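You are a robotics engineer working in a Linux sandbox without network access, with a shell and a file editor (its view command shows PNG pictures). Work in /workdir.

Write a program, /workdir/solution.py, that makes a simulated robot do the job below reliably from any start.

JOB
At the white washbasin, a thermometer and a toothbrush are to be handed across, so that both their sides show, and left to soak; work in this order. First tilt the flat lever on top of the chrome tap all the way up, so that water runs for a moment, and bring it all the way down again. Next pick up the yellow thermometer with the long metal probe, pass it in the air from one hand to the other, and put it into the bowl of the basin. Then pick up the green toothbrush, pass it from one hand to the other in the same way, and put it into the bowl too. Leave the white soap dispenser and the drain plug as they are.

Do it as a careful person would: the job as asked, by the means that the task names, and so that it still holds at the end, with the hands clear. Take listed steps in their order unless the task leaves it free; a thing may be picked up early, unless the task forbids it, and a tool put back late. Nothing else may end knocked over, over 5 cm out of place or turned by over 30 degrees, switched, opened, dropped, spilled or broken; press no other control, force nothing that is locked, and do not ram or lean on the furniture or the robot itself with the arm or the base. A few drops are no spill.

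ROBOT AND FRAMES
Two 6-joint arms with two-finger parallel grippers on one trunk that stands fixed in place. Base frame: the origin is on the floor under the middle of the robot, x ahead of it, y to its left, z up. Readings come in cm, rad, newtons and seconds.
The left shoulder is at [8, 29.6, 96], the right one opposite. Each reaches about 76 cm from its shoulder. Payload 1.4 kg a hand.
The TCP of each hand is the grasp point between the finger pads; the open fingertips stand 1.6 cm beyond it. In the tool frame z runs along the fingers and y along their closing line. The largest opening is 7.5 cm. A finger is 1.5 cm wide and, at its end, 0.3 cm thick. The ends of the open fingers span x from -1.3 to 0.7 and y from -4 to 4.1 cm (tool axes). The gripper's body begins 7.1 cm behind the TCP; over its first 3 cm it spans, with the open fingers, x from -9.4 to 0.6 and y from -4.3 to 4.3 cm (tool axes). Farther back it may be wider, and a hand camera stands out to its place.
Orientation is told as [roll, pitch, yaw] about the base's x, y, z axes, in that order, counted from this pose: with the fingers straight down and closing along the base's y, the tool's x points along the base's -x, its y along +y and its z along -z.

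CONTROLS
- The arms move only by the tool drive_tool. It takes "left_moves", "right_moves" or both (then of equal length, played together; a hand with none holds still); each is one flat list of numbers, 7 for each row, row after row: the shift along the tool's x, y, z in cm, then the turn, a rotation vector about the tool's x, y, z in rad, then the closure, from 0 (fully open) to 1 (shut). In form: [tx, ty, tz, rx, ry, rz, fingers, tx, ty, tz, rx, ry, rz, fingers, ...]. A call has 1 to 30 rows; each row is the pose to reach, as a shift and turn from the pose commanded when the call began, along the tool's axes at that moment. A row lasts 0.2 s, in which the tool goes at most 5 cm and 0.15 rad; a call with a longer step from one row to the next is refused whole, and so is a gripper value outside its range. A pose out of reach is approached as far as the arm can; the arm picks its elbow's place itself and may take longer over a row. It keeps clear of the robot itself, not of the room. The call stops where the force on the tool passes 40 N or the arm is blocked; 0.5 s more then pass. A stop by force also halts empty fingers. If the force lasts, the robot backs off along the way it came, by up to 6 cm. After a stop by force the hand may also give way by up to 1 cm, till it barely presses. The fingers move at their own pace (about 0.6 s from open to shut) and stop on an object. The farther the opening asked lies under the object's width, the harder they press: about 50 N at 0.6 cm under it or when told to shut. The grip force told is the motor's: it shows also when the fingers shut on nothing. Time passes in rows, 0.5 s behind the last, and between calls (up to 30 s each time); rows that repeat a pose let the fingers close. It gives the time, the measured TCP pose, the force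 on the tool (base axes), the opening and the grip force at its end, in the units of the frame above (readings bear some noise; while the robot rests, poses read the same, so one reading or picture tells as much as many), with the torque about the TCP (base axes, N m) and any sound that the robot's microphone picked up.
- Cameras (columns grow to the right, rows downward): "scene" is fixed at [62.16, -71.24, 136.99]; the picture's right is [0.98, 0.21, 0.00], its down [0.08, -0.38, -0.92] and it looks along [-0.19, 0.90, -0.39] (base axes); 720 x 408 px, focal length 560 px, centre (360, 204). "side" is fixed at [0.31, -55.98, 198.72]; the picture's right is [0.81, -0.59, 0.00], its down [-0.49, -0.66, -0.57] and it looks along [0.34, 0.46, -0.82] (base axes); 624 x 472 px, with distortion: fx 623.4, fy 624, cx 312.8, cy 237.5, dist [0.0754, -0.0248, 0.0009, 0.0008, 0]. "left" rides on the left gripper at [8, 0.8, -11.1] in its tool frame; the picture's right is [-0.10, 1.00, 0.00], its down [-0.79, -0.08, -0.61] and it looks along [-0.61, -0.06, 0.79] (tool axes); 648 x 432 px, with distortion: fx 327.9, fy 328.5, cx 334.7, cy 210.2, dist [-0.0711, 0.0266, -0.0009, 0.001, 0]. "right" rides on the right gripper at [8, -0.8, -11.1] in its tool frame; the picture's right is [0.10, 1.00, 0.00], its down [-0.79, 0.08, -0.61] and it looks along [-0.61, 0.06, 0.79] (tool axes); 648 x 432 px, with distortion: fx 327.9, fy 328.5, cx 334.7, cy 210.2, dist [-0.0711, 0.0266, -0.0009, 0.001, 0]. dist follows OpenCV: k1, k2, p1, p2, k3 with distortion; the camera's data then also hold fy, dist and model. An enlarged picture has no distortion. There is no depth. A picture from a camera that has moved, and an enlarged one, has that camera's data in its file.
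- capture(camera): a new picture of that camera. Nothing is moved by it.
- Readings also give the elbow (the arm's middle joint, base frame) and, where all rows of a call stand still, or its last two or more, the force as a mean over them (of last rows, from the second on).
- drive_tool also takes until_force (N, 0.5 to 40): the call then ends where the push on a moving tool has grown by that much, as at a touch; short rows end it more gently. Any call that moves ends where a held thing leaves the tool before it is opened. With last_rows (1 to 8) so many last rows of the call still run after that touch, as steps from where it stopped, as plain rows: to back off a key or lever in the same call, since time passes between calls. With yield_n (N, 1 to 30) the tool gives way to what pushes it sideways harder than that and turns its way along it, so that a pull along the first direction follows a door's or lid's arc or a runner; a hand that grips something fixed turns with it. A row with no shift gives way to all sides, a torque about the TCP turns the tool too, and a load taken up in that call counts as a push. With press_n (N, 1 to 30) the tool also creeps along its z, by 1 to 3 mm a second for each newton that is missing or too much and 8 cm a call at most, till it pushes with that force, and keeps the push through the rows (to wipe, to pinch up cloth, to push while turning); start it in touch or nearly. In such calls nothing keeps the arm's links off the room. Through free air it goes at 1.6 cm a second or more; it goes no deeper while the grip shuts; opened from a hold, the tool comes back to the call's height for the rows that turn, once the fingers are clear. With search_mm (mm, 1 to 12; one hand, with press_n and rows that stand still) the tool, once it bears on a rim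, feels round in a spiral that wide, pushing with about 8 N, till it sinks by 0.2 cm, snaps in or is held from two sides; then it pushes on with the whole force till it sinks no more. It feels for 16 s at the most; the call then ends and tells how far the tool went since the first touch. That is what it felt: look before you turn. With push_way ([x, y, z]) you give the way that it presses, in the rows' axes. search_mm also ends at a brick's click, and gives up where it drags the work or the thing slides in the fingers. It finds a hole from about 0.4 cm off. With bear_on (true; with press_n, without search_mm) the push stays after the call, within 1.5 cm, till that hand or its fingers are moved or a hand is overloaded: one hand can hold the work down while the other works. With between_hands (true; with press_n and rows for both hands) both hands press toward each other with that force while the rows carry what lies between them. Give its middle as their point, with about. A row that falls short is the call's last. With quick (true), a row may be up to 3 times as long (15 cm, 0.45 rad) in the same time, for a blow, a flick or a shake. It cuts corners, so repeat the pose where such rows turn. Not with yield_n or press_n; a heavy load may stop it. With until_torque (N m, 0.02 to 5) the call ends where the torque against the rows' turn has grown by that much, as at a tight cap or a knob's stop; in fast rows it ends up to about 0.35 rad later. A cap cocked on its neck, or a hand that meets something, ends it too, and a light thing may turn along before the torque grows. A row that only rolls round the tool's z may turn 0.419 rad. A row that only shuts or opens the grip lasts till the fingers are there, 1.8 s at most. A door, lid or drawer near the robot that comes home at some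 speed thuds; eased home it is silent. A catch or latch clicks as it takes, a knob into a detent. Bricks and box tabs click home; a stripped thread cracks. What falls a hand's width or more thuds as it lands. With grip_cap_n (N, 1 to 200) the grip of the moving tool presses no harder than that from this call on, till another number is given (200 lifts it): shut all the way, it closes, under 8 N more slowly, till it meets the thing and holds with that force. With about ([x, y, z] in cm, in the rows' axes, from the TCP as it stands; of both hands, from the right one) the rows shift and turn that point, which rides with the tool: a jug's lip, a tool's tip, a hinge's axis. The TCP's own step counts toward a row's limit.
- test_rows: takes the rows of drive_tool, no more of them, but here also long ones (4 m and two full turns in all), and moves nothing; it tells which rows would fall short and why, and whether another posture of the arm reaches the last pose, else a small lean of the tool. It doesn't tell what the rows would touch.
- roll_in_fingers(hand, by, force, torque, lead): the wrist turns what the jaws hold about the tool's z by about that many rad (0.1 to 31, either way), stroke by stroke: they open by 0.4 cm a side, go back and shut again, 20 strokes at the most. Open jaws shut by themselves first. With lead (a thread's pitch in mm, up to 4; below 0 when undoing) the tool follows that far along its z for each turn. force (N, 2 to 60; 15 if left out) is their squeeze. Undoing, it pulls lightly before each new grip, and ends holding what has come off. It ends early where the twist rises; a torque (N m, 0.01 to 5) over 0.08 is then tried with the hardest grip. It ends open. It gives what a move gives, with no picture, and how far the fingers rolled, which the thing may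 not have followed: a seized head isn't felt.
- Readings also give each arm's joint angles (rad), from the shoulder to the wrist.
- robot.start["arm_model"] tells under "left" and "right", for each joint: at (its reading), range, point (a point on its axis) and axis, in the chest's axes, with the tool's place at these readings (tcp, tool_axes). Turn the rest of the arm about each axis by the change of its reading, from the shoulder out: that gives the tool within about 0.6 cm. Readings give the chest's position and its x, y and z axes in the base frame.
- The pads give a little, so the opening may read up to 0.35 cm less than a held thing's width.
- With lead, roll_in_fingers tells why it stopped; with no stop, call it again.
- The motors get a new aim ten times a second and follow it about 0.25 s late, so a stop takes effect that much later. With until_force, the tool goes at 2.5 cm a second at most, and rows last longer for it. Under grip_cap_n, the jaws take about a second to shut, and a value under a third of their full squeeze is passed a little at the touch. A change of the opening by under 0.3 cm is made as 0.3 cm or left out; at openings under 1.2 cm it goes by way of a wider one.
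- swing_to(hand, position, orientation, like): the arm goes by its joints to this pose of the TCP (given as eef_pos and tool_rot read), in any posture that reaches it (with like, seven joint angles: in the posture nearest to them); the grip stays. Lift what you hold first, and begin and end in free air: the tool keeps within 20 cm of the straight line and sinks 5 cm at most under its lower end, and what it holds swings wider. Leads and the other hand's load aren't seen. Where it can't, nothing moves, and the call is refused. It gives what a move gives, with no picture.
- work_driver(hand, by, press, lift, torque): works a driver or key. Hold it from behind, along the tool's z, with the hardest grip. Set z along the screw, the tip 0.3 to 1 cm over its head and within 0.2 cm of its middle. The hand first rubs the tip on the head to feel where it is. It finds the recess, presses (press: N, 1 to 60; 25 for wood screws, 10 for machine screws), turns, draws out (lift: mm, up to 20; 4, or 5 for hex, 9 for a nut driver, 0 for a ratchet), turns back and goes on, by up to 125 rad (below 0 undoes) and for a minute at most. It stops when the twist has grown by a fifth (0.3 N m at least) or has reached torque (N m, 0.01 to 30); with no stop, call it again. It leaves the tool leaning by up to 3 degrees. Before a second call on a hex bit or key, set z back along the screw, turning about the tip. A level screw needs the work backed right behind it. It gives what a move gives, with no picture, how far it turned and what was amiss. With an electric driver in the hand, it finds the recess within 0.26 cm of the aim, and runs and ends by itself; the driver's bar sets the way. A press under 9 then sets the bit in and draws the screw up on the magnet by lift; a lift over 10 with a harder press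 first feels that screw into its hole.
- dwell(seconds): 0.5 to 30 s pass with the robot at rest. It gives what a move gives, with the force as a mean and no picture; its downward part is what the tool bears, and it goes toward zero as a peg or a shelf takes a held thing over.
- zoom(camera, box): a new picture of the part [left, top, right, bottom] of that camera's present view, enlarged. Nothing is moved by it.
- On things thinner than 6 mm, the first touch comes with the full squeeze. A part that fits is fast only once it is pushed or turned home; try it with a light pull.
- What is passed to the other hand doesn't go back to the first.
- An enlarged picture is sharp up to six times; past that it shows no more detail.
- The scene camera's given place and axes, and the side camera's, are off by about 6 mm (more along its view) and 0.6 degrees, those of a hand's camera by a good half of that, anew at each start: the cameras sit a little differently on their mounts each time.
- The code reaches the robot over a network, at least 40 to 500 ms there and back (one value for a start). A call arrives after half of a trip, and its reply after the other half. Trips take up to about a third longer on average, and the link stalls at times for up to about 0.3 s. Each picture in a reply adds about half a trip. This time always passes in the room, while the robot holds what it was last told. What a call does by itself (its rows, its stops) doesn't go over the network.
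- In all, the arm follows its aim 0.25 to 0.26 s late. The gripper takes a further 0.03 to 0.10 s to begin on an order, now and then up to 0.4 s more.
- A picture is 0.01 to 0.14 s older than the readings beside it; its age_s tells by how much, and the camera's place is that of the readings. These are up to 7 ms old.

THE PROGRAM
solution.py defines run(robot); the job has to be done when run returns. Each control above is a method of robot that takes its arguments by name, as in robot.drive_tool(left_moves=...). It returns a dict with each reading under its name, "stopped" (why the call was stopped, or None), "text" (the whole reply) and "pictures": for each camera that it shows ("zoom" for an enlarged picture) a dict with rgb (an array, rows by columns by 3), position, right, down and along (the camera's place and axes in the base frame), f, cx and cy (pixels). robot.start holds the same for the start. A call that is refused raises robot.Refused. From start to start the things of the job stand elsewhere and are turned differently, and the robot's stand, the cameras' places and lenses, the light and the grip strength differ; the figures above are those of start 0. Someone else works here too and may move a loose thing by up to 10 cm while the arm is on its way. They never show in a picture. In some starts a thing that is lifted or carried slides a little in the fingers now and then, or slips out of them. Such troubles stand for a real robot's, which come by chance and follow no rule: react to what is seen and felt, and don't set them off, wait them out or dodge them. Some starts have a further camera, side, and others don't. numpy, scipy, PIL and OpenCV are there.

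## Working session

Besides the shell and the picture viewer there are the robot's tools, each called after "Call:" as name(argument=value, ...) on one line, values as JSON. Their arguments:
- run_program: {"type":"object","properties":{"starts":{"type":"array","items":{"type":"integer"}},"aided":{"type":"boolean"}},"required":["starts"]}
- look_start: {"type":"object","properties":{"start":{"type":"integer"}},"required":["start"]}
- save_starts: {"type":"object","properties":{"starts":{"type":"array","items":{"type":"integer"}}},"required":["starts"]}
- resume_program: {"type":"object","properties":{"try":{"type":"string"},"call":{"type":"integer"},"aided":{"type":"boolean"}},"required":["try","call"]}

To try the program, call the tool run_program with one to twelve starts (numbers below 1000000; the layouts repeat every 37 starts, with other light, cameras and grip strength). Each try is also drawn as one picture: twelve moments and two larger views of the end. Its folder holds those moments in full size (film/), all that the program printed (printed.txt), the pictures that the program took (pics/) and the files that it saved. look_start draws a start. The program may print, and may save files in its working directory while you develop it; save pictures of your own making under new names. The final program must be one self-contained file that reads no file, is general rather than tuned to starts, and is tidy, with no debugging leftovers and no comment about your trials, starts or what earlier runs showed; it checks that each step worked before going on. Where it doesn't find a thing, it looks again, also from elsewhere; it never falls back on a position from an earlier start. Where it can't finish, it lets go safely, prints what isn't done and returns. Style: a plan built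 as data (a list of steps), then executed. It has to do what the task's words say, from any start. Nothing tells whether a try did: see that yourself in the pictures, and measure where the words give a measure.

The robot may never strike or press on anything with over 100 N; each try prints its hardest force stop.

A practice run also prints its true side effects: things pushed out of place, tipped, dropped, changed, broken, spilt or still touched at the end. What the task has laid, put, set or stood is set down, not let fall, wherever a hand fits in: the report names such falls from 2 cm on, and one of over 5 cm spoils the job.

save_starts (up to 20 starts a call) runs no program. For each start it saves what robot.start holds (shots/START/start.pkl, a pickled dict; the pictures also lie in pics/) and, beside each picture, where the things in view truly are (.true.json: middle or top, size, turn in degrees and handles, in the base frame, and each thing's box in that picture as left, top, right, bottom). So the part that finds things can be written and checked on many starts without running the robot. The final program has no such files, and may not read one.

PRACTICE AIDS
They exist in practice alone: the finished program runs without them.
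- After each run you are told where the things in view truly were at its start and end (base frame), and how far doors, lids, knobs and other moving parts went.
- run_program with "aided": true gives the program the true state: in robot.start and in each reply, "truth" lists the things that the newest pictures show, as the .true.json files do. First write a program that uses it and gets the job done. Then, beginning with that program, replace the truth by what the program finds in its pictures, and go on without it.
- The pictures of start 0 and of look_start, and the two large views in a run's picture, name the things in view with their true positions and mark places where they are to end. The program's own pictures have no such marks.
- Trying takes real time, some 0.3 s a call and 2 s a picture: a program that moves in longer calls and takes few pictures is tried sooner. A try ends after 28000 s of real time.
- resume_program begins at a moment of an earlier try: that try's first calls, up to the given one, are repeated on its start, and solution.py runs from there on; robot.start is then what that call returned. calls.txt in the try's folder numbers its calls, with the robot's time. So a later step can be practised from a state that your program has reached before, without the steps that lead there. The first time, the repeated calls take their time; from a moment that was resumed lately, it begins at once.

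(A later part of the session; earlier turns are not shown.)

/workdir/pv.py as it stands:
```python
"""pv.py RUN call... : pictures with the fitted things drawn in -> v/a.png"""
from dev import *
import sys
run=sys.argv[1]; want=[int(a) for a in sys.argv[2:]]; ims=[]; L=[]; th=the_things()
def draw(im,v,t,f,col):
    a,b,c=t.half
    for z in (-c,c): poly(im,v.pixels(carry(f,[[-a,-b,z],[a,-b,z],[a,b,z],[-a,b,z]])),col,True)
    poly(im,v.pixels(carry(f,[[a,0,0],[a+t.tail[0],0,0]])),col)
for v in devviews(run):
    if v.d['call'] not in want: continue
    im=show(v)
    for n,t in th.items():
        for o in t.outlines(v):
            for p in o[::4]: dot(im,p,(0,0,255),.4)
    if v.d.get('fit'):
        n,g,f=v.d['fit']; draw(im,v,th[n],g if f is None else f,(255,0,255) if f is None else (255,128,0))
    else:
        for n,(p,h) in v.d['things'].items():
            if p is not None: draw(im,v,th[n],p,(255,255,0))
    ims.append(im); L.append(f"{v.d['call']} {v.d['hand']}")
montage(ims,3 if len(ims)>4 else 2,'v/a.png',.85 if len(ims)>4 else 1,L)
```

```bash
cd /workdir
for s in 6 16 24; do echo == $s; grep -E "STEP (pick|pass|lay)|fit|!|grip|plan|FAIL|RAISE|close_in|take_up" runs/010_start$s/dbg.txt | cut -c1-135; done
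```

```text
== 6
STEP pick_up thermometer call 24 t 52.2
  plan_pick 0.9s ('[-2.5 -0.4  1.6] x[-0.84  0.05 -0.55] z[ 0.53  0.34 -0.78]', np.float64(4.2))
  close_in left True
  grip 31 left 0 -> 2.72 51.5 at [ 2.38 17.11 87.92] moved [-0.    0.01 -0.02] F [-0.6  0.1  3.7]
  take_up left True
    fit hand 0.70 [ 0.1  -0.    0.11] [-14.  -3.  -3.] err [0.77 0.01 0.75] yaw 5 tilt 2
STEP pass_across thermometer call 33 t 69.8
  plan_pass 0.4s ('[-24.4   4.6  95.1] x[-0.96  0.28  0.04] z[-0.28 -0.96 -0.02]', 28)
    fit hand 0.99 [-0.09 -0.15 -0.23] [-3.  4. -2.] err [ 0.38 -0.63 -0.65] yaw 2 tilt 108
    fit offer 1.00 [-0.9  -0.21 -0.16] [-2.  1. -5.] err [-0.18  0.11  0.09] yaw 2 tilt 108
    fit offer 0.81 [-1.34 -0.14 -0.41] [-7.  0. -5.] err [-0.57  0.37  0.06] yaw 3 tilt 108
    fit offer 0.86 [-0.74 -0.47  0.31] [-2.  1. -4.] err [0.34 0.36 0.18] yaw 1 tilt 108
  grip 43 right 0 -> 2.67 51.1 at [-24.13   1.19  95.34] moved [0.04 0.06 0.11] F [ 0.9 -1.5 -0.7]
  grip 44 left 5.2 -> 5.17 0.0 at [-24.38   4.86  94.72] moved [-0.03  0.02  0.11] F [0.4 1.8 1.2]
  grip 46 right 0 -> 2.67 51.0 at [-24.11   1.14  95.33] moved [0. 0. 0.] F [ 0.6 -1.1  0. ]
STEP lay_in_bowl thermometer call 46 t 108.0
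    fit hand 1.00 [-0.03 -0.02  0.11] [-9.  0.  0.] err [ 0.23  0.15 -0.08] yaw 1 tilt 107
  plan_lay 4.8s [-23.5   7.1  76.5] x[-0.   -1.   -0.04] z[-0.   -0.04  1.  ]
    fit hand 1.00 [ 0.04 -0.    0.04] [ 1.  0. -0.] err [ 0.25 -0.17 -0.05] yaw 1 tilt 170
  grip 53 right 4.2 -> 4.14 0.1 at [-23.61   5.5   78.12] moved [-0.06  0.01 -0.09] F [-3.6  0.7  0.6]
STEP pick_up toothbrush call 55 t 137.2
  plan_pick 0.8s ('[3.4 0.  1.1] x[ 0.82  0.   -0.57] z[-0.57  0.   -0.82]', np.float64(3.2))
  close_in left True
  grip 64 left 0 -> 1.11 51.0 at [-4.69 15.78 87.33] moved [-0.06 -0.06  0.02] F [-2.8  5.1  3. ]
  take_up left True
    fit hand 0.84 [0.49 0.01 0.06] [ 4. -4. -0.] err [ 0.05  0.31 -0.02] yaw -2 tilt 4
STEP pass_across toothbrush call 66 t 161.1
  plan_pass 0.6s ('[-22.5   4.5  95. ] x[-1.    0.1   0.01] z[-0.1  -1.   -0.01]', 28)
    fit hand 0.84 [ 0.38 -0.01  0.02] [ 5. -1. -0.] err [-0.43  0.45  0.1 ] yaw -5 tilt 92
    fit offer 1.00 [-0.5  -0.16 -0.29] [-1.  8. -0.] err [-0.6  -0.46  0.08] yaw 2 tilt 92
    fit offer 0.99 [-0.29 -0.13 -0.55] [-2.  9. -0.] err [-0.96 -0.47  0.05] yaw 3 tilt 92
    fit offer 0.97 [-0.72  0.01  0.07] [-1.  8. -0.] err [-0.18 -0.32  0.2 ] yaw 3 tilt 92
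  grip 75 right 0 -> 1.11 50.3 at [-20.16   0.98  94.48] moved [ 0.08 -0.07  0.04] F [-1.5  0.6  1.4]
  grip 76 left 3.6 -> 3.6 0.0 at [-22.61   5.49  94.77] moved [-0.    0.01  0.35] F [-0.6 -0.6  0. ]
  grip 78 right 0 -> 1.11 50.8 at [-20.14   1.03  94.48] moved [0.02 0.05 0.  ] F [-1.8  0.5  0.9]
STEP lay_in_bowl toothbrush call 78 t 192.8
    fit hand 0.99 [0.1  0.02 0.12] [-3. -1. -0.] err [-0.03 -0.51  0.13] yaw 2 tilt 92
  plan_lay 3.4s [-28.   -2.8  76.9] x[0. 1. 0.] z[ 0. -0.  1.]
    fit hand 0.97 [-0.03 -0.01  0.04] [-0. -1.  0.] err [ 0.3  -0.52  0.4 ] yaw -0 tilt 175
  grip 87 right 2.6 -> 2.6 0.4 at [-28.07  -4.64  78.89] moved [-0.05  0.02 -0.13] F [-1.6  0.7  0.9]
== 16
STEP pick_up thermometer call 24 t 49.4
  plan_pick 1.3s ('[-1.2  0.4  1.6] x[ 0.77 -0.09 -0.64] z[-0.62 -0.33 -0.71]', np.float64(4.8))
  close_in left True
  take_up left False
  plan_pick 0.8s ('[-1.2  0.4  1.5] x[ 0.77 -0.09 -0.64] z[-0.62 -0.33 -0.71]', np.float64(4.2))
  close_in left True
  take_up left False
  plan_pick 1.1s ('[-1.2  0.4  1.5] x[ 0.77 -0.09 -0.64] z[-0.62 -0.33 -0.71]', np.float64(4.2))
  close_in left True
  grip 44 left 0 -> 2.52 55.2 at [ 1.29  5.93 88.1 ] moved [-0.15  0.1  -0.09] F [-2.   4.7  1.9]
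  take_up left True
    fit hand 0.97 [-0.13 -0.04  0.06] [ 9. -2. -3.] err [-0.05 -0.27 -0.06] yaw -1 tilt 8
STEP pass_across thermometer call 46 t 86.1
  plan_pass 1.3s ('[-18.8   6.3  95. ] x[-1.    0.06  0.04] z[-0.06 -1.   -0.03]', 28)
    fit hand 0.96 [0.37 0.07 0.18] [-0. -1. -0.] err [0.04 0.59 0.37] yaw -1 tilt 96
  travel FAILED right [-30.    7.5  94.3] x[-0.23  0.97  0.04] z[0.97 0.23 0.  ] False
  plan_pass 1.5s ('[-18.6   5.9  94.9] x[-1.    0.04  0.04] z[-0.04 -1.   -0.04]', 28)
    fit hand 0.97 [ 0.04  0.   -0.01] [-1.  0. -0.] err [-0.17  0.57  0.39] yaw -1 tilt 97
    fit offer 1.00 [ 0.16 -0.45 -0.72] [ 1.  2. -0.] err [-0.96 -0.05 -0.11] yaw 2 tilt 96
    fit offer 0.85 [ 0.22 -0.47 -0.57] [ 1.  1. -0.] err [-0.72  0.25 -0.13] yaw -0 tilt 96
    fit offer 0.80 [-0.53 -0.35 -0.03] [ 4. -1.  0.] err [ 0.38  0.16 -0.07] yaw -2 tilt 96
  grip 59 right 0 -> 2.55 55.3 at [-23.34   7.48  94.07] moved [ 0.11 -0.11 -0.03] F [-1.1  0.8  0.6]
  grip 60 left 5.0 -> 5.0 0.0 at [-18.43   5.97  94.4 ] moved [-0.11 -0.05  0.16] F [-0.2  4.   2.1]
  grip 62 right 0 -> 2.55 55.5 at [-23.36   7.49  93.67] moved [-0.01  0.01 -0.31] F [-4.   1.9  1.3]
STEP lay_in_bowl thermometer call 62 t 125.8
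    fit hand 1.00 [ 0.2  -0.07  0.11] [ 5.  2. -1.] err [-0.18  0.1  -0.02] yaw 0 tilt 94
  plan_lay 4.6s [-25.   -5.1  76.6] x[ 0.    1.   -0.02] z[0.   0.02 1.  ]
    fit hand 0.96 [ 0.15 -0.06 -0.03] [ 2.  0. -1.] err [-0.06  0.14  0.01] yaw 1 tilt 177
  grip 70 right 4.0 -> 4.05 0.1 at [-24.62  -2.01  78.08] moved [ 0.06 -0.03 -0.09] F [ 1.3 -0.1  2. ]
STEP pick_up toothbrush call 72 t 154.1
  plan_pick 0.7s ('[3.4 0.1 1.3] x[ 0.82 -0.06 -0.57] z[-0.57 -0.09 -0.81]', np.float64(3.2))
  close_in left True
  grip 81 left 0 -> 1.05 54.9 at [-2.41 18.63 87.61] moved [-0.02  0.05 -0.07] F [-0.2  1.5  3.1]
  take_up left True
    fit hand 0.84 [ 0.26 -0.01  0.14] [ 1. -2. -0.] err [-0.05 -0.1  -0.08] yaw 0 tilt 1
STEP pass_across toothbrush call 83 t 174.3
  plan_pass 0.6s ('[-22.4   5.   95. ] x[-0.99  0.15  0.  ] z[-0.15 -0.99 -0.  ]', 28)
    fit hand 0.85 [0.36 0.01 0.14] [ 2. -1. -0.] err [-0.25  0.49  0.33] yaw -2 tilt 96
    fit offer 0.96 [-0.08 -0.17 -0.99] [3. 6. 0.] err [-1.1  -0.51  0.27] yaw 4 tilt 96
    fit offer 0.96 [ 0.21 -0.14 -1.23] [-0.  7. -0.] err [-1.5  -0.51  0.28] yaw 5 tilt 96
    fit offer 0.97 [-0.17 -0.1  -0.73] [ 1.  6. -0.] err [-0.84 -0.39  0.31] yaw 4 tilt 96
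  grip 93 right 0 -> 1.05 55.1 at [-21.11   0.59  94.6 ] moved [-0.01  0.02 -0.07] F [-3.1  2.7  1.9]
  grip 94 left 3.5 -> 3.55 0.1 at [-22.45   5.18  94.72] moved [-0.01  0.04  0.13] F [1.8 0.2 2.3]
  grip 96 right 0 -> 1.05 54.1 at [-21.02   0.62  94.65] moved [0.07 0.06 0.  ] F [-3.   2.5  0.7]
STEP lay_in_bowl toothbrush call 96 t 207.1
    fit hand 0.94 [-0.15 -0.03  0.26] [-2. -1. -1.] err [-0.45 -0.6  -0.03] yaw 3 tilt 96
  plan_lay 3.8s [-16.3   9.3  77.3] x[-0.97  0.26  0.  ] z[0. 0. 1.]
    fit hand 0.92 [-0.17 -0.03  0.12] [-0. -0.  0.] err [-0.07  0.04  0.9 ] yaw -0 tilt 173
  grip 104 right 2.5 -> 2.55 0.2 at [-15.35   9.01  78.97] moved [-0.01  0.04 -0.19] F [ 0.3 -1.1  1.9]
== 24
STEP pick_up thermometer call 23 t 52.2
  plan_pick 1.0s ('[2.6 0.3 1.6] x[ 0.82 -0.18 -0.55] z[-0.57 -0.25 -0.78]', np.float64(4.2))
  close_in left True
  grip 31 left 0 -> 2.57 53.3 at [ 2.46 15.86 87.97] moved [-0.   -0.07 -0.1 ] F [-2.3  2.4  2.4]
  take_up left True
    fit hand 0.96 [ 0.18  0.13 -0.03] [18.  1. -2.] err [-0.05  0.32  0.15] yaw -0 tilt 1
STEP pass_across thermometer call 33 t 70.8
  plan_pass 0.4s ('[-21.2   4.5  94.9] x[-0.98  0.19  0.03] z[-0.19 -0.98 -0.02]', 28)
    fit hand 1.00 [0.48 0.03 0.14] [-0. -1.  1.] err [-0.12  0.98  0.48] yaw -1 tilt 107
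    fit offer 1.00 [-0.51 -0.54 -0.66] [-1.  2. -2.] err [-0.5  -0.09 -0.  ] yaw 2 tilt 107
    fit offer 0.96 [-0.24 -0.61 -0.85] [-0.  3. -2.] err [-0.86 -0.04  0.06] yaw 2 tilt 107
    fit offer 0.89 [-0.53 -0.48 -0.46] [ 1.  1. -2.] err [-0.29  0.14  0.08] yaw 1 tilt 107
  grip 43 right 0 -> 2.81 54.0 at [-19.82  -0.64  94.14] moved [ 0.08 -0.12 -0.09] F [-1.5  0.1  2.1]
  grip 44 left 5.1 -> 5.07 0.0 at [-21.26   4.32  94.53] moved [-0.05  0.02  0.  ] F [-0.3  0.1  1.3]
  grip 46 right 0 -> 2.81 54.5 at [-19.83  -0.63  93.95] moved [-0.    0.01 -0.19] F [-2.2  2.2  1.8]
STEP lay_in_bowl thermometer call 46 t 108.5
    fit hand 1.00 [-0.23 -0.01  0.31] [15.  0. -0.] err [ 0.15 -0.06  0.14] yaw 1 tilt 106
  plan_lay 4.7s [-25.   -5.1  76.6] x[ 0.    1.   -0.02] z[0.   0.02 1.  ]
    fit hand 0.97 [-0.1   0.02  0.08] [ 1. -1. -0.] err [ 0.37 -0.16 -0.17] yaw 1 tilt 163
  grip 56 right 4.3 -> 4.29 0.1 at [-24.93  -7.13  78.47] moved [ 0.02  0.07 -0.06] F [-3.5  2.3  0.6]
STEP pick_up toothbrush call 58 t 141.2
  plan_pick 0.7s ('[3.4 0.  1.1] x[ 0.82  0.   -0.57] z[-0.57 -0.   -0.82]', np.float64(3.2))
  close_in left True
  grip 67 left 0 -> 1.05 54.3 at [-4.62 17.34 87.44] moved [ 0.12 -0.16  0.05] F [-1.3  3.4  3.4]
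  take_up left True
    fit hand 0.84 [ 0.3  -0.03 -0.02] [ 6. -2.  0.] err [ 0.14 -0.11 -0.18] yaw -0 tilt 1
STEP pass_across toothbrush call 69 t 164.6
  plan_pass 0.5s ('[-22.5   5.   95. ] x[-0.99  0.14 -0.  ] z[-0.14 -0.99  0.  ]', 28)
    fit hand 0.85 [0.5  0.03 0.02] [ 0. -2. -0.] err [-0.19  0.27  0.28] yaw -4 tilt 89
    fit offer 1.00 [-0.   -0.18 -0.55] [ 0.  6. -1.] err [-0.82 -0.29 -0.04] yaw 2 tilt 89
    fit offer 0.99 [ 0.23 -0.24 -0.72] [ 1.  7. -1.] err [-1.19 -0.33 -0.1 ] yaw 3 tilt 89
    fit offer 0.95 [-0.38 -0.18 -0.06] [ 3.  5. -1.] err [-0.23 -0.24 -0.1 ] yaw 1 tilt 89
  grip 78 right 0 -> 1.05 54.7 at [-20.81   0.45  94.27] moved [-0.01  0.01 -0.05] F [-2.2  0.8  1. ]
  grip 79 left 3.5 -> 3.55 0.2 at [-22.73   4.99  94.62] moved [-0.    0.    0.11] F [-0.1  0.2  1.5]
  grip 81 right 0 -> 1.05 54.4 at [-20.78   0.43  94.32] moved [ 0.03 -0.03  0.05] F [-1.7  1.3  1.9]
STEP lay_in_bowl toothbrush call 81 t 196.6
    fit hand 0.99 [ 0.2  -0.02  0.08] [-0.  1. -0.] err [-0.26 -0.34  0.03] yaw 2 tilt 89
  plan_lay 4.0s [-16.6   8.6  77.1] x[-0.87  0.5   0.04] z[ 0.03 -0.02  1.  ]
    fit hand 0.99 [ 0.07 -0.03  0.06] [-0. -0. -0.] err [-0.09 -0.04  0.63] yaw 0 tilt 178
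  grip 89 right 2.5 -> 2.54 0.1 at [-15.02   7.71  78.66] moved [ 0.05  0.03 -0.14] F [-1.2  1.5  2.3]
```

```bash
cd /workdir && ls && wc -l src/* && cat build.sh && cat src/a_geom.py src/b_world.py src/c_arm.py
```

```text
__pycache__
ba.pkl
base.py
build.sh
dev.py
devtail.py
dry.py
e1.py
e2.py
e3.py
fits.pkl
gm.py
grid.py
lib.py
mont.py
o.txt
o1.txt
o2.txt
pics
pv.py
runs
shots
solution.py
src
start0
summ.py
t1.py
t10.py
t11.py
t12.py
t13.py
t14.py
t15.py
t16.py
t17.py
t18.py
t19.py
t2.py
t20.py
t21.py
t22.py
t23.py
t24.py
t25.py
t3.py
t4.py
t5.py
t6.py
t7.py
t8.py
t9.py
v
views.pkl
x1.py
x2.py
x3.py
  111 src/a_geom.py
   43 src/b_world.py
   94 src/c_arm.py
  149 src/d_view.py
  137 src/e_locate.py
  313 src/f_hand.py
  156 src/g_things.py
  108 src/h_tap.py
  136 src/i_pick.py
  140 src/j_pass.py
   51 src/k_run.py
 1438 total
#!/bin/sh
# build.sh [extra files]: the program, with development tails if given
cd /workdir; cat src/[a-y]_*.py "$@" > solution.py; python3 -m py_compile solution.py
"""Run the tap for a moment, then hand the thermometer and the toothbrush across and lay them in the bowl.

Lengths are in cm. Poses are 4 x 4 matrices. The work is planned in the basin's frame: its origin is on the
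floor under the tap, its x points at the wall, its y to the left and its z up. The hand cameras find that frame,
and the true pose of each hand in it, from the overflow, the plug, the rim and the tile joints.
"""
import functools
import itertools

import cv2
import numpy as np
from scipy import ndimage
from scipy.optimize import least_squares
from scipy.spatial.transform import Rotation

X, Y, Z = np.eye(3)
DEG = np.pi / 180


# ---------------------------------------------------------------- geometry

def unit(v):
    v = np.asarray(v, float)
    return v / np.linalg.norm(v)


def rot(vector):
    return cv2.Rodrigues(np.asarray(vector, float))[0]


def rotvec(matrix):
    return Rotation.from_matrix(matrix).as_rotvec()


def pose(place=(0, 0, 0), axes=np.eye(3)):
    out = np.eye(4)
    out[:3, :3], out[:3, 3] = axes, place
    return out


def twist(six):
    """The pose that is shifted by the first three numbers and turned by the last three."""
    return pose(six[:3], rot(six[3:]))


def untwist(frame):
    return np.r_[frame[:3, 3], rotvec(frame[:3, :3])]


def inv(frame):
    return pose(-frame[:3, 3] @ frame[:3, :3], frame[:3, :3].T)


def carry(frame, points):
    return np.asarray(points, float) @ frame[:3, :3].T + frame[:3, 3]


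def shifted(frame, by):
    return pose(frame[:3, 3] + by, frame[:3, :3])


def backed(tool, by):
    """A tool's pose, drawn back along its fingers."""
    return shifted(tool, -by * tool[:3, 2])


def axes_from(z, x):
    """Axes with this z, and with their x as near to the given one as can be."""
    z = unit(z)
    x = unit(np.asarray(x, float) - z * (z @ np.asarray(x, float)))
    return np.c_[x, np.cross(z, x), z]


def between(a, b, share):
    turn = rotvec(a[:3, :3].T @ b[:3, :3])
    return pose(a[:3, 3] + share * (b[:3, 3] - a[:3, 3]), a[:3, :3] @ rot(share * turn))


def apart(a, b):
    """Distance and angle between two poses."""
    return np.linalg.norm(a[:3, 3] - b[:3, 3]), np.linalg.norm(rotvec(a[:3, :3].T @ b[:3, :3]))


def box_distance(points, low, high):
    out = np.maximum(np.subtract(low, points), points - high)
    return np.linalg.norm(np.maximum(out, 0), axis=-1) + np.minimum(out.max(-1), 0)


def post_distance(points, x, y, radius, top):
    out = np.stack([np.hypot(points[..., 0] - x, points[..., 1] - y) - radius, points[..., 2] - top], -1)
    return np.linalg.norm(np.maximum(out, 0), axis=-1) + np.minimum(out.max(-1), 0)


def rod(start, end, radius, count):
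    """Balls (x, y, z, radius) along a line."""
    return np.c_[np.linspace(start, end, count), np.full(count, radius)]


def carry_balls(frame, balls):
    return np.c_[carry(frame, balls[:, :3]), balls[:, 3]]


def ball_gap(a, b):
    return (np.linalg.norm(a[:, None, :3] - b[None, :, :3], axis=-1) - a[:, None, 3] - b[None, :, 3]).min()




def lack(gaps, wanted):
    """A cost for gaps that are smaller than wanted: 1 for each that is just closed."""
    return np.sum(np.maximum(0, 1 - np.divide(gaps, wanted)) ** 2)
# ---------------------------------------------------------------- the washbasin's shape, in its own frame

BASIN_AHEAD = [68.0, 1.0, 45 * DEG]  # where the robot first looks for the tap: its x, y and turn in the base frame
DECK = 85.7
WALL = 5.83
RIM_LOW, RIM_HIGH = np.array([-38.5, -30.1]), np.array([WALL, 29.4])
BOWL_MIDDLE, BOWL_HALF, BOWL_DEPTH = np.array([-19.8, -0.3]), np.array([14.6, 24.0]), 10.3
BOWL_PROFILE = np.array([[0, 75.4], [0.3, 75.65], [0.45, 75.9], [0.58, 76.35], [0.68, 77.15], [0.79, 78.1], [0.926, 82.3], [1, DECK]])
PLUG, PLUG_RADIUS = np.array([-17.66, -2.0, 77.7]), 3.25
LEVER_PIVOT, LEVER_TIP, LEVER_TRAVEL = np.array([1.3, 0.0, 100.0]), np.array([-8.3, 0.0, 101.0]), 28 * DEG
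SPOUT = ([-13.3, -1.7, 95.0], [0, 1.7, 97.0])
LEVER = ([-8.4, -1.3, 100.6], [0, 1.3, 101.4])
CABINET = ([-4.8, -32, 122.7], [20, 31.2, 220])
FLUSH_PLATE = ([3.8, 45, 94], [20, 72, 113])
TOWEL = ([-45, -80, 0], [20, -31, 115])
DISPENSER_ZONE = ([-5, -30, 80], [20, -13, 105.5])
CARRY_ZONE = ([-30, -18, 70], [6, 26, 98])


def bowl_radius(points):
    """0 in the middle of the bowl, 1 on its edge."""
    return ((np.abs(points[..., :2] - BOWL_MIDDLE) / BOWL_HALF) ** 4).sum(-1) ** 0.25


def surface_height(points):
    return np.interp(bowl_radius(points), *BOWL_PROFILE.T)


def basin_distance(points):
    height = surface_height(points)
    slope = np.hypot(surface_height(points + 0.3 * X) - height, surface_height(points + 0.3 * Y) - height) / 0.3
    above = (points[..., 2] - height) / np.hypot(1, slope)
    return np.maximum(above, box_distance(points, [*RIM_LOW, 0], [*RIM_HIGH, DECK]))


def room_distance(points, lever=True):
    """Distance to all that is fixed, but for the basin itself."""
    boxes = [SPOUT, CABINET, FLUSH_PLATE, TOWEL, DISPENSER_ZONE] + [LEVER] * lever
    return np.min([WALL - points[..., 0], post_distance(points, 0, 0, 2.35, 101.6),
                   post_distance(points, 0, 0, 2.8, DECK + 0.7), post_distance(points, *PLUG[:2], PLUG_RADIUS, PLUG[2] + 0.7),
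                   *(box_distance(points, *box) for box in boxes)], axis=0)


# ---------------------------------------------------------------- the arm's shape and kinematics

FINGER_TIP = 1.6
FULL_OPENING = 7.5
FINGER_PROFILE = np.array([  # along the tool's z: z, the back edge's x, thickness
    [1.6, -0.65, 0.3], [0.4, -1.8, 0.5], [-1.0, -3.2, 0.8], [-2.5, -4.7, 1.25], [-4.0, -6.4, 1.85],
    [-5.0, -8.5, 2.3], [-5.8, -9.4, 2.7], [-7.2, -9.4, 2.7]])
FINGER_EDGE = 0.65


def finger_points(opening, sign):
    points = [(x, sign * (opening / 2 + y), z) for z, back, thick in FINGER_PROFILE for y in (0, thick)
              for x in np.linspace(back, FINGER_EDGE, 2 + int(-back / 2.5))]
    return np.array(points)


def finger_gap(tool, other):
    """How far the fingers of two hands that close along one line keep from each other."""
    z = np.linspace(-4, FINGER_TIP, 29)
    outline = np.r_[np.c_[np.interp(z, *FINGER_PROFILE[::-1, :2].T), 0 * z, z, 0 * z], np.c_[0 * z + FINGER_EDGE, 0 * z, z, 0 * z]]
    return ball_gap(carry_balls(tool, outline), carry_balls(other, outline))


def gripper_hulls(opening):
    body = np.array(list(itertools.product((-9.4, FINGER_EDGE), (-4.5, 4.5), (-7, -9))))
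    return [finger_points(opening, 1), finger_points(opening, -1), body]


@functools.lru_cache(maxsize=64)
def gripper_balls(opening, side):
    """The hand in its tool frame; the camera sits off the middle, towards the hand's own side."""
    fingers = np.r_[finger_points(opening, 1), finger_points(opening, -1)]
    plate = [(x, y, -8.1, 1.0) for x in np.linspace(-8.4, -0.4, 4) for y in np.linspace(-3.3, 3.3, 4)]
    return np.r_[np.c_[fingers, np.zeros(len(fingers))], plate, rod([-4.4, 0, -11], [-4.4, 0, -18], 3.0, 4),
                 rod([0, 0, -12], [7, 0.8 * side, -12], 0.8, 4), [[8.6, 0.8 * side, -12.1, 1.9]]]


class Chain:
    """The six joints of one arm, in the base frame."""
    USED = [0, 1, 3, 4, 5, 6]

    def __init__(self, model, chest):
        self.home = np.array(model["at"])[self.USED]
        self.low, self.high = np.array(model["range"])[self.USED].T
        self.points = carry(chest, np.array(model["point"])[self.USED])
        self.axes = np.array([chest[:3, :3] @ unit(model["axis"][i]) for i in self.USED])
        self.tool = chest @ pose(model["tcp"], axes_from(model["tool_axes"][2], model["tool_axes"][0]))
        shoulder, elbow, wrist = self.points[1:4]
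        outward = unit(np.cross(wrist - elbow, self.axes[2]))
        outward *= np.sign(outward @ (elbow - shoulder))
        hub = carry(self.tool, [-4.4, 0, -16.6])
        self.link_balls = [(1, rod(shoulder, elbow, 4.0, 5)), (2, rod(elbow + 5 * outward, wrist, 4.3, 7)),
                           (3, rod(hub + 6.0 * unit(self.points[4] - hub), hub + 6.6 * unit(self.points[4] - hub), 4.2, 2))]

    def links(self, q):
        frames, frame = [], np.eye(4)
        for point, axis, angle in zip(self.points, self.axes, q - self.home):
            turn = rot(axis * angle)
            frame = frame @ pose(point - turn @ point, turn)
            frames.append(frame)
        return frames

    def forward(self, q):
        return self.links(q)[-1] @ self.tool

    def jacobian(self, q):
        """The tool's pose, and its shift and turn (base axes) for each joint's radian."""
        frames = np.array(self.links(q))
        tool = frames[-1] @ self.tool
        axes = np.einsum("nij,nj->ni", frames[:, :3, :3], self.axes)
        points = np.einsum("nij,nj->ni", frames[:, :3, :3], self.points) + frames[:, :3, 3]
        return tool, np.r_[np.cross(axes, tool[:3, 3] - points).T, axes.T]

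    def inverse(self, goal, seed, offsets, margin=0.07):
        """Joint readings near the seed that reach the goal when the joints stand off by the offsets, or None."""
        q, weight = np.array(seed, float), np.array([1, 1, 1, 20, 20, 20])
        for _ in range(40):
            tool, jacobian = self.jacobian(q + offsets)
            miss = weight * np.r_[goal[:3, 3] - tool[:3, 3], cv2.Rodrigues(goal[:3, :3] @ tool[:3, :3].T)[0].ravel()]
            if np.linalg.norm(miss) < 0.01:
                return q
            jacobian = weight[:, None] * jacobian
            step = np.linalg.solve(jacobian.T @ jacobian + 0.5 * np.eye(6), jacobian.T @ miss)
            new = np.clip(q + step * min(1, 0.5 / np.abs(step).max()), self.low + margin, self.high - margin)
            if np.abs(new - q).max() < 1e-4:
                break
            q = new
        return None

    def balls(self, q):
        frames = self.links(q)
        return np.concatenate([carry_balls(frames[i], balls) for i, balls in self.link_balls])
```

```bash
cd /workdir && cat src/f_hand.py
```

```text
# ---------------------------------------------------------------- the two hands

EMPTY = 0.35  # under this opening the shut fingers hold nothing
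NO_PUSH = np.zeros(3)


class Stuck(Exception):
    """A step can't be finished."""


class Slipped(Exception):
    """A thing is no longer in the hand that carried it."""


def connect(start, end, free, stray):
    """A way of free straight legs between two sets of joint readings, by trees that grow from both; None if they don't meet."""
    if free(start, end):
        return [start, end]
    trees, chance = ([[start]], [[end]]), np.random.default_rng(0)
    for turn in range(600):
        own, far = trees[turn % 2], trees[1 - turn % 2]
        aim = start + chance.uniform(-0.1, 1.1) * (end - start) + chance.normal(0, [0.15, 0.2, 0.2, 0.4, 0.4, 0.5])
        branch = min(own, key=lambda way: np.linalg.norm(way[-1] - aim))
        if chance.random() < 0.5:
            aim = stray(branch[-1], chance.normal(0, 4, 3))
        else:
            aim = branch[-1] + (aim - branch[-1]) * min(1, chance.uniform(0.1, 0.6) / np.linalg.norm(aim - branch[-1]))
        if aim is not None and free(branch[-1], aim):
            own.append(branch + [aim])
            other = min(far, key=lambda way: np.linalg.norm(way[-1] - aim))
            if free(aim, other[-1]):
                way = own[-1] + other[::-1]
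                return way[::-1] if turn % 2 else way
    return None


def straighten(way, free):
    """The way with its corners cut, as far as that is free."""
    for _ in range(2 * (len(way) > 2)):
        points, way = [q for a, b in zip(way, way[1:]) for q in np.linspace(a, b, 3, endpoint=False)] + way[-1:], way[:1]
        at = 0
        while at < len(points) - 1:
            at = next((far for far in range(len(points) - 1, at + 1, -1) if free(points[at], points[far])), at + 1)
            way.append(points[at])
    return way


class Bearings:
    """A Kalman filter for where the basin stands and how far each arm's readings are off.

    Its state: the basin's x, y and turn; then for each hand six joint offsets, a twist of the tool and a shift of the camera.
    """
    BASIN_SPREAD = [7, 7, 9 * DEG]
    HAND_SPREAD = np.r_[np.array([0.5, 1.3, 1.3, 2.1, 1.3, 2.0]) * DEG, [0.25] * 3, [1.2 * DEG] * 3, [0.27] * 3]

    def __init__(self):
        self.state = np.r_[BASIN_AHEAD, np.zeros(30)]
        self.spread = np.diag(np.r_[self.BASIN_SPREAD, self.HAND_SPREAD, self.HAND_SPREAD] ** 2)
        self.found = False

    @staticmethod
    def basin(state):
        return pose([*state[:2], 0], rot(state[2] * Z))

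    def learn(self, misses, gate=np.inf):
        """Take in a measurement, given as its misses (in standard deviations) for a state. Refuse it if it is too unlikely."""
        state = self.state
        for _ in range(3):
            miss, slope = slopes(lambda nudge: misses(state + nudge), len(state))
            miss = miss + slope @ (self.state - state)
            scatter = slope @ self.spread @ slope.T + np.eye(len(miss))
            gain = np.linalg.solve(scatter, slope @ self.spread).T
            state = self.state - gain @ miss
        if miss @ np.linalg.solve(scatter, miss) > gate:
            return False
        self.state, self.spread = state, self.spread - gain @ scatter @ gain.T
        return True

    def loosen(self, first, by):
        """Let a hand's tool twist be less sure, as after a change of posture by so many radians."""
        part = np.arange(first + 6, first + 12)
        self.spread[part, part] += by * np.repeat([0.2, 0.35 * DEG], 3) ** 2


class Hand:
    """One arm with its gripper and camera. Poses are the true ones, in the basin's frame."""
    FRICTION = np.array([3.5, 10.5, 6.5, 7.5, 5.0, 4.5]) / 1000  # rad by which each joint trails its command
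    STIFFNESS = np.array([8000, 8000, 8000, 1000, 1000, 1000])  # N cm for each rad
    APEX = np.array([[0.55, -0.22, 1.52], [0.55, 0.22, 1.52]])

    def __init__(self, cell, name):
        start = cell.robot.start
        self.cell, self.name, self.bearings = cell, name, cell.bearings
        self.side, self.first = (1, 3) if name == "left" else (-1, 18)
        self.chain = Chain(start["arm_model"][name], pose(start["chest position"], np.transpose(start["chest axes"])))
        self.read(start)
        self.aim, self.q_seen, self.lead, self.opening, self.load = self.q, self.q, np.zeros(6), FULL_OPENING, None
        self.mount = inv(self.chain.forward(self.q)) @ View(start["pictures"][name]).camera
        tcp = self.chain.forward(self.q)[:3, 3]
        self.bearings.learn(lambda state: (carry(self.bearings.basin(state), self.tool(state=state)[:3, 3]) - tcp) / 0.8)

    def read(self, reply):
        self.q = np.array(reply[self.name + "_joint angles"])[Chain.USED]
        self.width, self.squeeze = reply[self.name + "_grip_width"], reply[self.name + "_grip_force"]
        self.force = np.array(reply[self.name + "_contact_force"])

    def errors(self, state=None):
        """The basin's pose, the joint offsets, the tool's twist and the camera's mount."""
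        state = self.bearings.state if state is None else state
        own = state[self.first:self.first + 15]
        return self.bearings.basin(state), own[:6], twist(own[6:12]), shifted(self.mount, own[12:])

    def tool(self, q=None, state=None):
        basin, offsets, bend, _ = self.errors(state)
        return inv(basin) @ self.chain.forward((self.q if q is None else q) + offsets) @ bend

    def camera(self, state=None):
        return self.tool(state=state) @ self.errors(state)[3]

    def awkwardness(self, q):
        """A cost that grows as the joints near their limits."""
        return np.sum(np.maximum(0, 1 - np.minimum(q - self.chain.low, self.chain.high - q) / 0.35) ** 2)

    def solve(self, goal, seed=None):
        basin, offsets, bend, _ = self.errors()
        seeds = [self.q, self.chain.home, self.chain.home + [0, 0.3, 0, -1.2, -0.5, 0]] if seed is None else [seed]
        return next((q for q in (self.chain.inverse(basin @ goal @ inv(bend), each, offsets) for each in seeds) if q is not None), None)

    def balls(self, q=None, opening=None):
        """The arm, the gripper and what it holds."""
        q = self.q if q is None else q
        hand = gripper_balls(round(self.width if opening is None else opening, 1), self.side)
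        hand = hand if self.load is None else np.r_[hand, self.load.balls(self.load.grip)]
        return np.r_[carry_balls(self.tool(q), hand), self.links(q)]

    def links(self, q):
        basin, offsets, _, _ = self.errors()
        return carry_balls(inv(basin), self.chain.balls(q + offsets))

    # ------------------------------------------------------------ moving

    def strain(self, q, force):
        """How far the joints' commands must lie beyond these readings for the tool to push with a force."""
        return (self.errors()[0][:3, :3] @ force) @ self.chain.jacobian(q)[1][:3] / self.STIFFNESS

    def drive(self, path, opening=None, push=None, rest=1):
        """Run through joint readings, a row for each. Tells whether the robot ran them all.

        With a push (N), the tool ends up pressing that hard on what it meets. Without, what the command is off by stays.
        """
        self.opening = self.opening if opening is None else opening
        closure = float(np.clip(1 - self.opening / FULL_OPENING, 0, 1))
        extra, last, aims = self.aim - self.q - self.lead, self.q, [self.aim]
        path = list(path)
        for index in itertools.count():
            q = path[min(index, len(path) - 1)]
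            self.lead = np.clip(self.lead + 3 * (q - last), -self.FRICTION, self.FRICTION)
            lacking = np.zeros(6) if push is None else self.strain(q, push) - extra
            size = apart(self.chain.forward(q), self.chain.forward(q + lacking))
            share = 1 / max(1, size[0] / 1.0, size[1] / 0.025)
            extra, last = extra + share * lacking, q
            aims += self.rows(aims[-1], q + self.lead + extra, 4.7, 0.14)
            if index >= len(path) - 1 and share == 1:
                break
        aims = aims[1:] + aims[-1:] * rest
        for first in range(0, len(aims), 30):
            origin, part = inv(self.chain.forward(self.aim)), aims[first:first + 30]
            rows = [float(number) for aim in part for number in (*untwist(origin @ self.chain.forward(aim)), closure)]
            reply = self.cell.call("drive_tool", **{self.name + "_moves": rows})
            stopped = reply["stopped"] or "out of reach" in reply["text"]
            self.aim, self.lead = (self.q, np.zeros(6)) if stopped else (part[-1], self.lead)
            if self.load is not None and self.width < EMPTY:
                raise Slipped(self.release().name)
            if stopped:
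                return False
        return True

    def hold(self, thing, frame):
        """Note that the fingers hold the thing, which has this pose."""
        grip = inv(self.tool()) @ frame
        along = unit(grip[:3, 0] * [1, 0, 1])
        self.load, thing.holder, thing.pose = thing, self, None
        thing.grip = pose(grip[:3, 3] * [1, 0, 1], axes_from(np.cross(along, np.sign(grip[1, 1]) * Y), along))

    def release(self):
        thing, self.load = self.load, None
        thing.holder = None
        return thing

    def rows(self, start, end, step, turn=0.1):
        """Joint readings on a straight line between two, so close that each makes a row."""
        for count in itertools.count(max(1, int(np.abs(end - start).max() / (1.2 * turn)))):
            path = np.linspace(start, end, count + 1)
            poses = [self.chain.forward(q) for q in path]
            if (np.array([apart(a, b) for a, b in zip(poses, poses[1:])]).max(0) < [step, turn]).all():
                return list(path[1:])

    def slide(self, goal, step=1.5, **options):
        """Go straight to a pose close by."""
        start, path = self.tool(), [self.q]
        distance, angle = apart(start, goal)
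        count = 1 + int(max(distance / step, angle / 0.09))
        for share in np.linspace(0, 1, count + 1)[1:]:
            q = self.solve(between(start, goal, share), path[-1])
            if q is not None:
                path += self.rows(path[-1], q, 3.0)
            elif share == 1:
                return False
        return self.drive(path[1:], **options)

    def settle(self, goal, within=0.2, tries=3, **options):
        """Slide to a pose, and again while the joints' friction leaves the tool off it."""
        for _ in range(tries):
            if not self.slide(goal, **options):
                return False
            distance, angle = apart(self.tool(), goal)
            if distance < within and angle < 0.1 * within:
                break
        return True

    def set_opening(self, opening, **options):
        return self.drive([self.q], opening, rest=3, **options)

    def route(self, end, margin):
        """Joint readings to pass through on a free way to the end, or None. A held thing stays low over the basin."""
        others = self.cell.obstacles(self)
        ends = [(self.tool(q)[:3, 3], self.cell.room(self.balls(q), others)) for q in (self.q, end)]

        def clear(q):
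            place = self.tool(q)[:3, 3]
            needed = np.min([np.minimum(margin, gaps - 0.35 + 0.15 * max(0, np.linalg.norm(place - at) - 7)) for at, gaps in ends], axis=0)
            astray = self.load is not None and box_distance(place, *CARRY_ZONE) > max(0, *(box_distance(at, *CARRY_ZONE) + 0.5 for at, _ in ends))
            return not astray and (self.cell.room(self.balls(q), others) > needed).all()

        def free(start, stop):
            allowed = ((stop > self.chain.low + 0.05) & (stop < self.chain.high - 0.05)).all()
            return allowed and all(map(clear, np.linspace(stop, start, 1 + int(np.abs(stop - start).max() / 0.025), endpoint=False)))

        way = connect(self.q, end, free, lambda q, by: self.solve(shifted(self.tool(q), by), q))
        return None if way is None else straighten(way, free)

    def travel(self, goal, opening=None, margin=2.0, step=3.0):
        """Go to a pose, clear of the room and the other arm, and slowly where they are near. Tells whether the hand got there."""
        end = self.solve(goal)
        way = None if end is None else self.route(end, margin) or self.route(end, 0.6)
        if way is None:
            return False
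        others, path = self.cell.obstacles(self), [self.q]
        for corner in way[1:]:
            for q in self.rows(path[-1], corner, step):
                path += self.rows(path[-1], q, np.clip(self.cell.room(self.balls(q), others).min(), 1.0, 1.1 * step))
            path[-1:] = [corner + share * (path[-2] - corner) for share in (0.4, 0.1, 0)]
        return self.drive(path[1:], opening, push=NO_PUSH)

    # ------------------------------------------------------------ looking

    def look(self, at_basin=True):
        """Take a picture, and learn from it where the camera sits on the hand and where the hand is."""
        view = View(self.cell.call("capture", camera=self.name)["pictures"][self.name])
        if self.load is None:
            self.find_fingers(view)
        view.hide_hulls(gripper_hulls(self.width), self.errors()[3], 7)
        if at_basin:
            self.find_landmarks(view)
        view.camera = self.camera()
        return view

    def find_landmarks(self, view):
        self.bearings.loosen(self.first, 0.2 + np.linalg.norm(self.q - self.q_seen))
        self.q_seen, guess = self.q, self.camera()
        _, slope = slopes(lambda nudge: untwist(inv(guess) @ self.camera(self.bearings.state + nudge)), len(self.bearings.state))
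        _, _, pairs, merit = match_landmarks(view, guess, slope @ self.bearings.spread @ slope.T)
        with_rings = any(isinstance(mark, Rings) for mark, _, _ in pairs)
        if (merit > (8 if with_rings else 25)) if self.bearings.found else (len(pairs) >= 4 and merit > 25):
            self.bearings.learn(lambda state: pair_misses(view, self.camera(state), pairs))
            self.bearings.found = True

    def find_fingers(self, view):
        apexes = self.APEX + np.outer([-1, 1], Y) * self.width / 2
        mount = self.errors()[3]
        tips = fingertips(view, view.pixels(apexes, mount), [view.pixels(apex - np.outer([3, 3.5, 4], Z), mount) for apex in apexes])
        if tips is not None:
            self.bearings.learn(lambda state: (view.pixels(apexes, self.errors(state)[3]) - tips).ravel() / 1.5, gate=14)


class Cell:
    """The robot at the basin, and what it knows of the things there."""

    def __init__(self, robot):
        self.robot, self.bearings, self.things = robot, Bearings(), the_things()
        self.left, self.right = Hand(self, "left"), Hand(self, "right")

    def call(self, control, **arguments):
        reply = getattr(self.robot, control)(**arguments)
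        if "left_joint angles" in reply:
            self.left.read(reply)
            self.right.read(reply)
        return reply

    def other(self, hand):
        return self.right if hand is self.left else self.left

    def obstacles(self, hand):
        lying = [thing.balls(thing.pose) for thing in self.things.values() if thing.pose is not None]
        return np.concatenate([self.other(hand).balls(), *lying])

    @staticmethod
    def room(balls, others):
        """How far the balls keep from the room, from the basin and from other balls."""
        points, radii = balls[:, :3], balls[:, 3]
        return np.array([(room_distance(points) - radii).min(), (basin_distance(points) - radii).min(), ball_gap(balls, others)])
```

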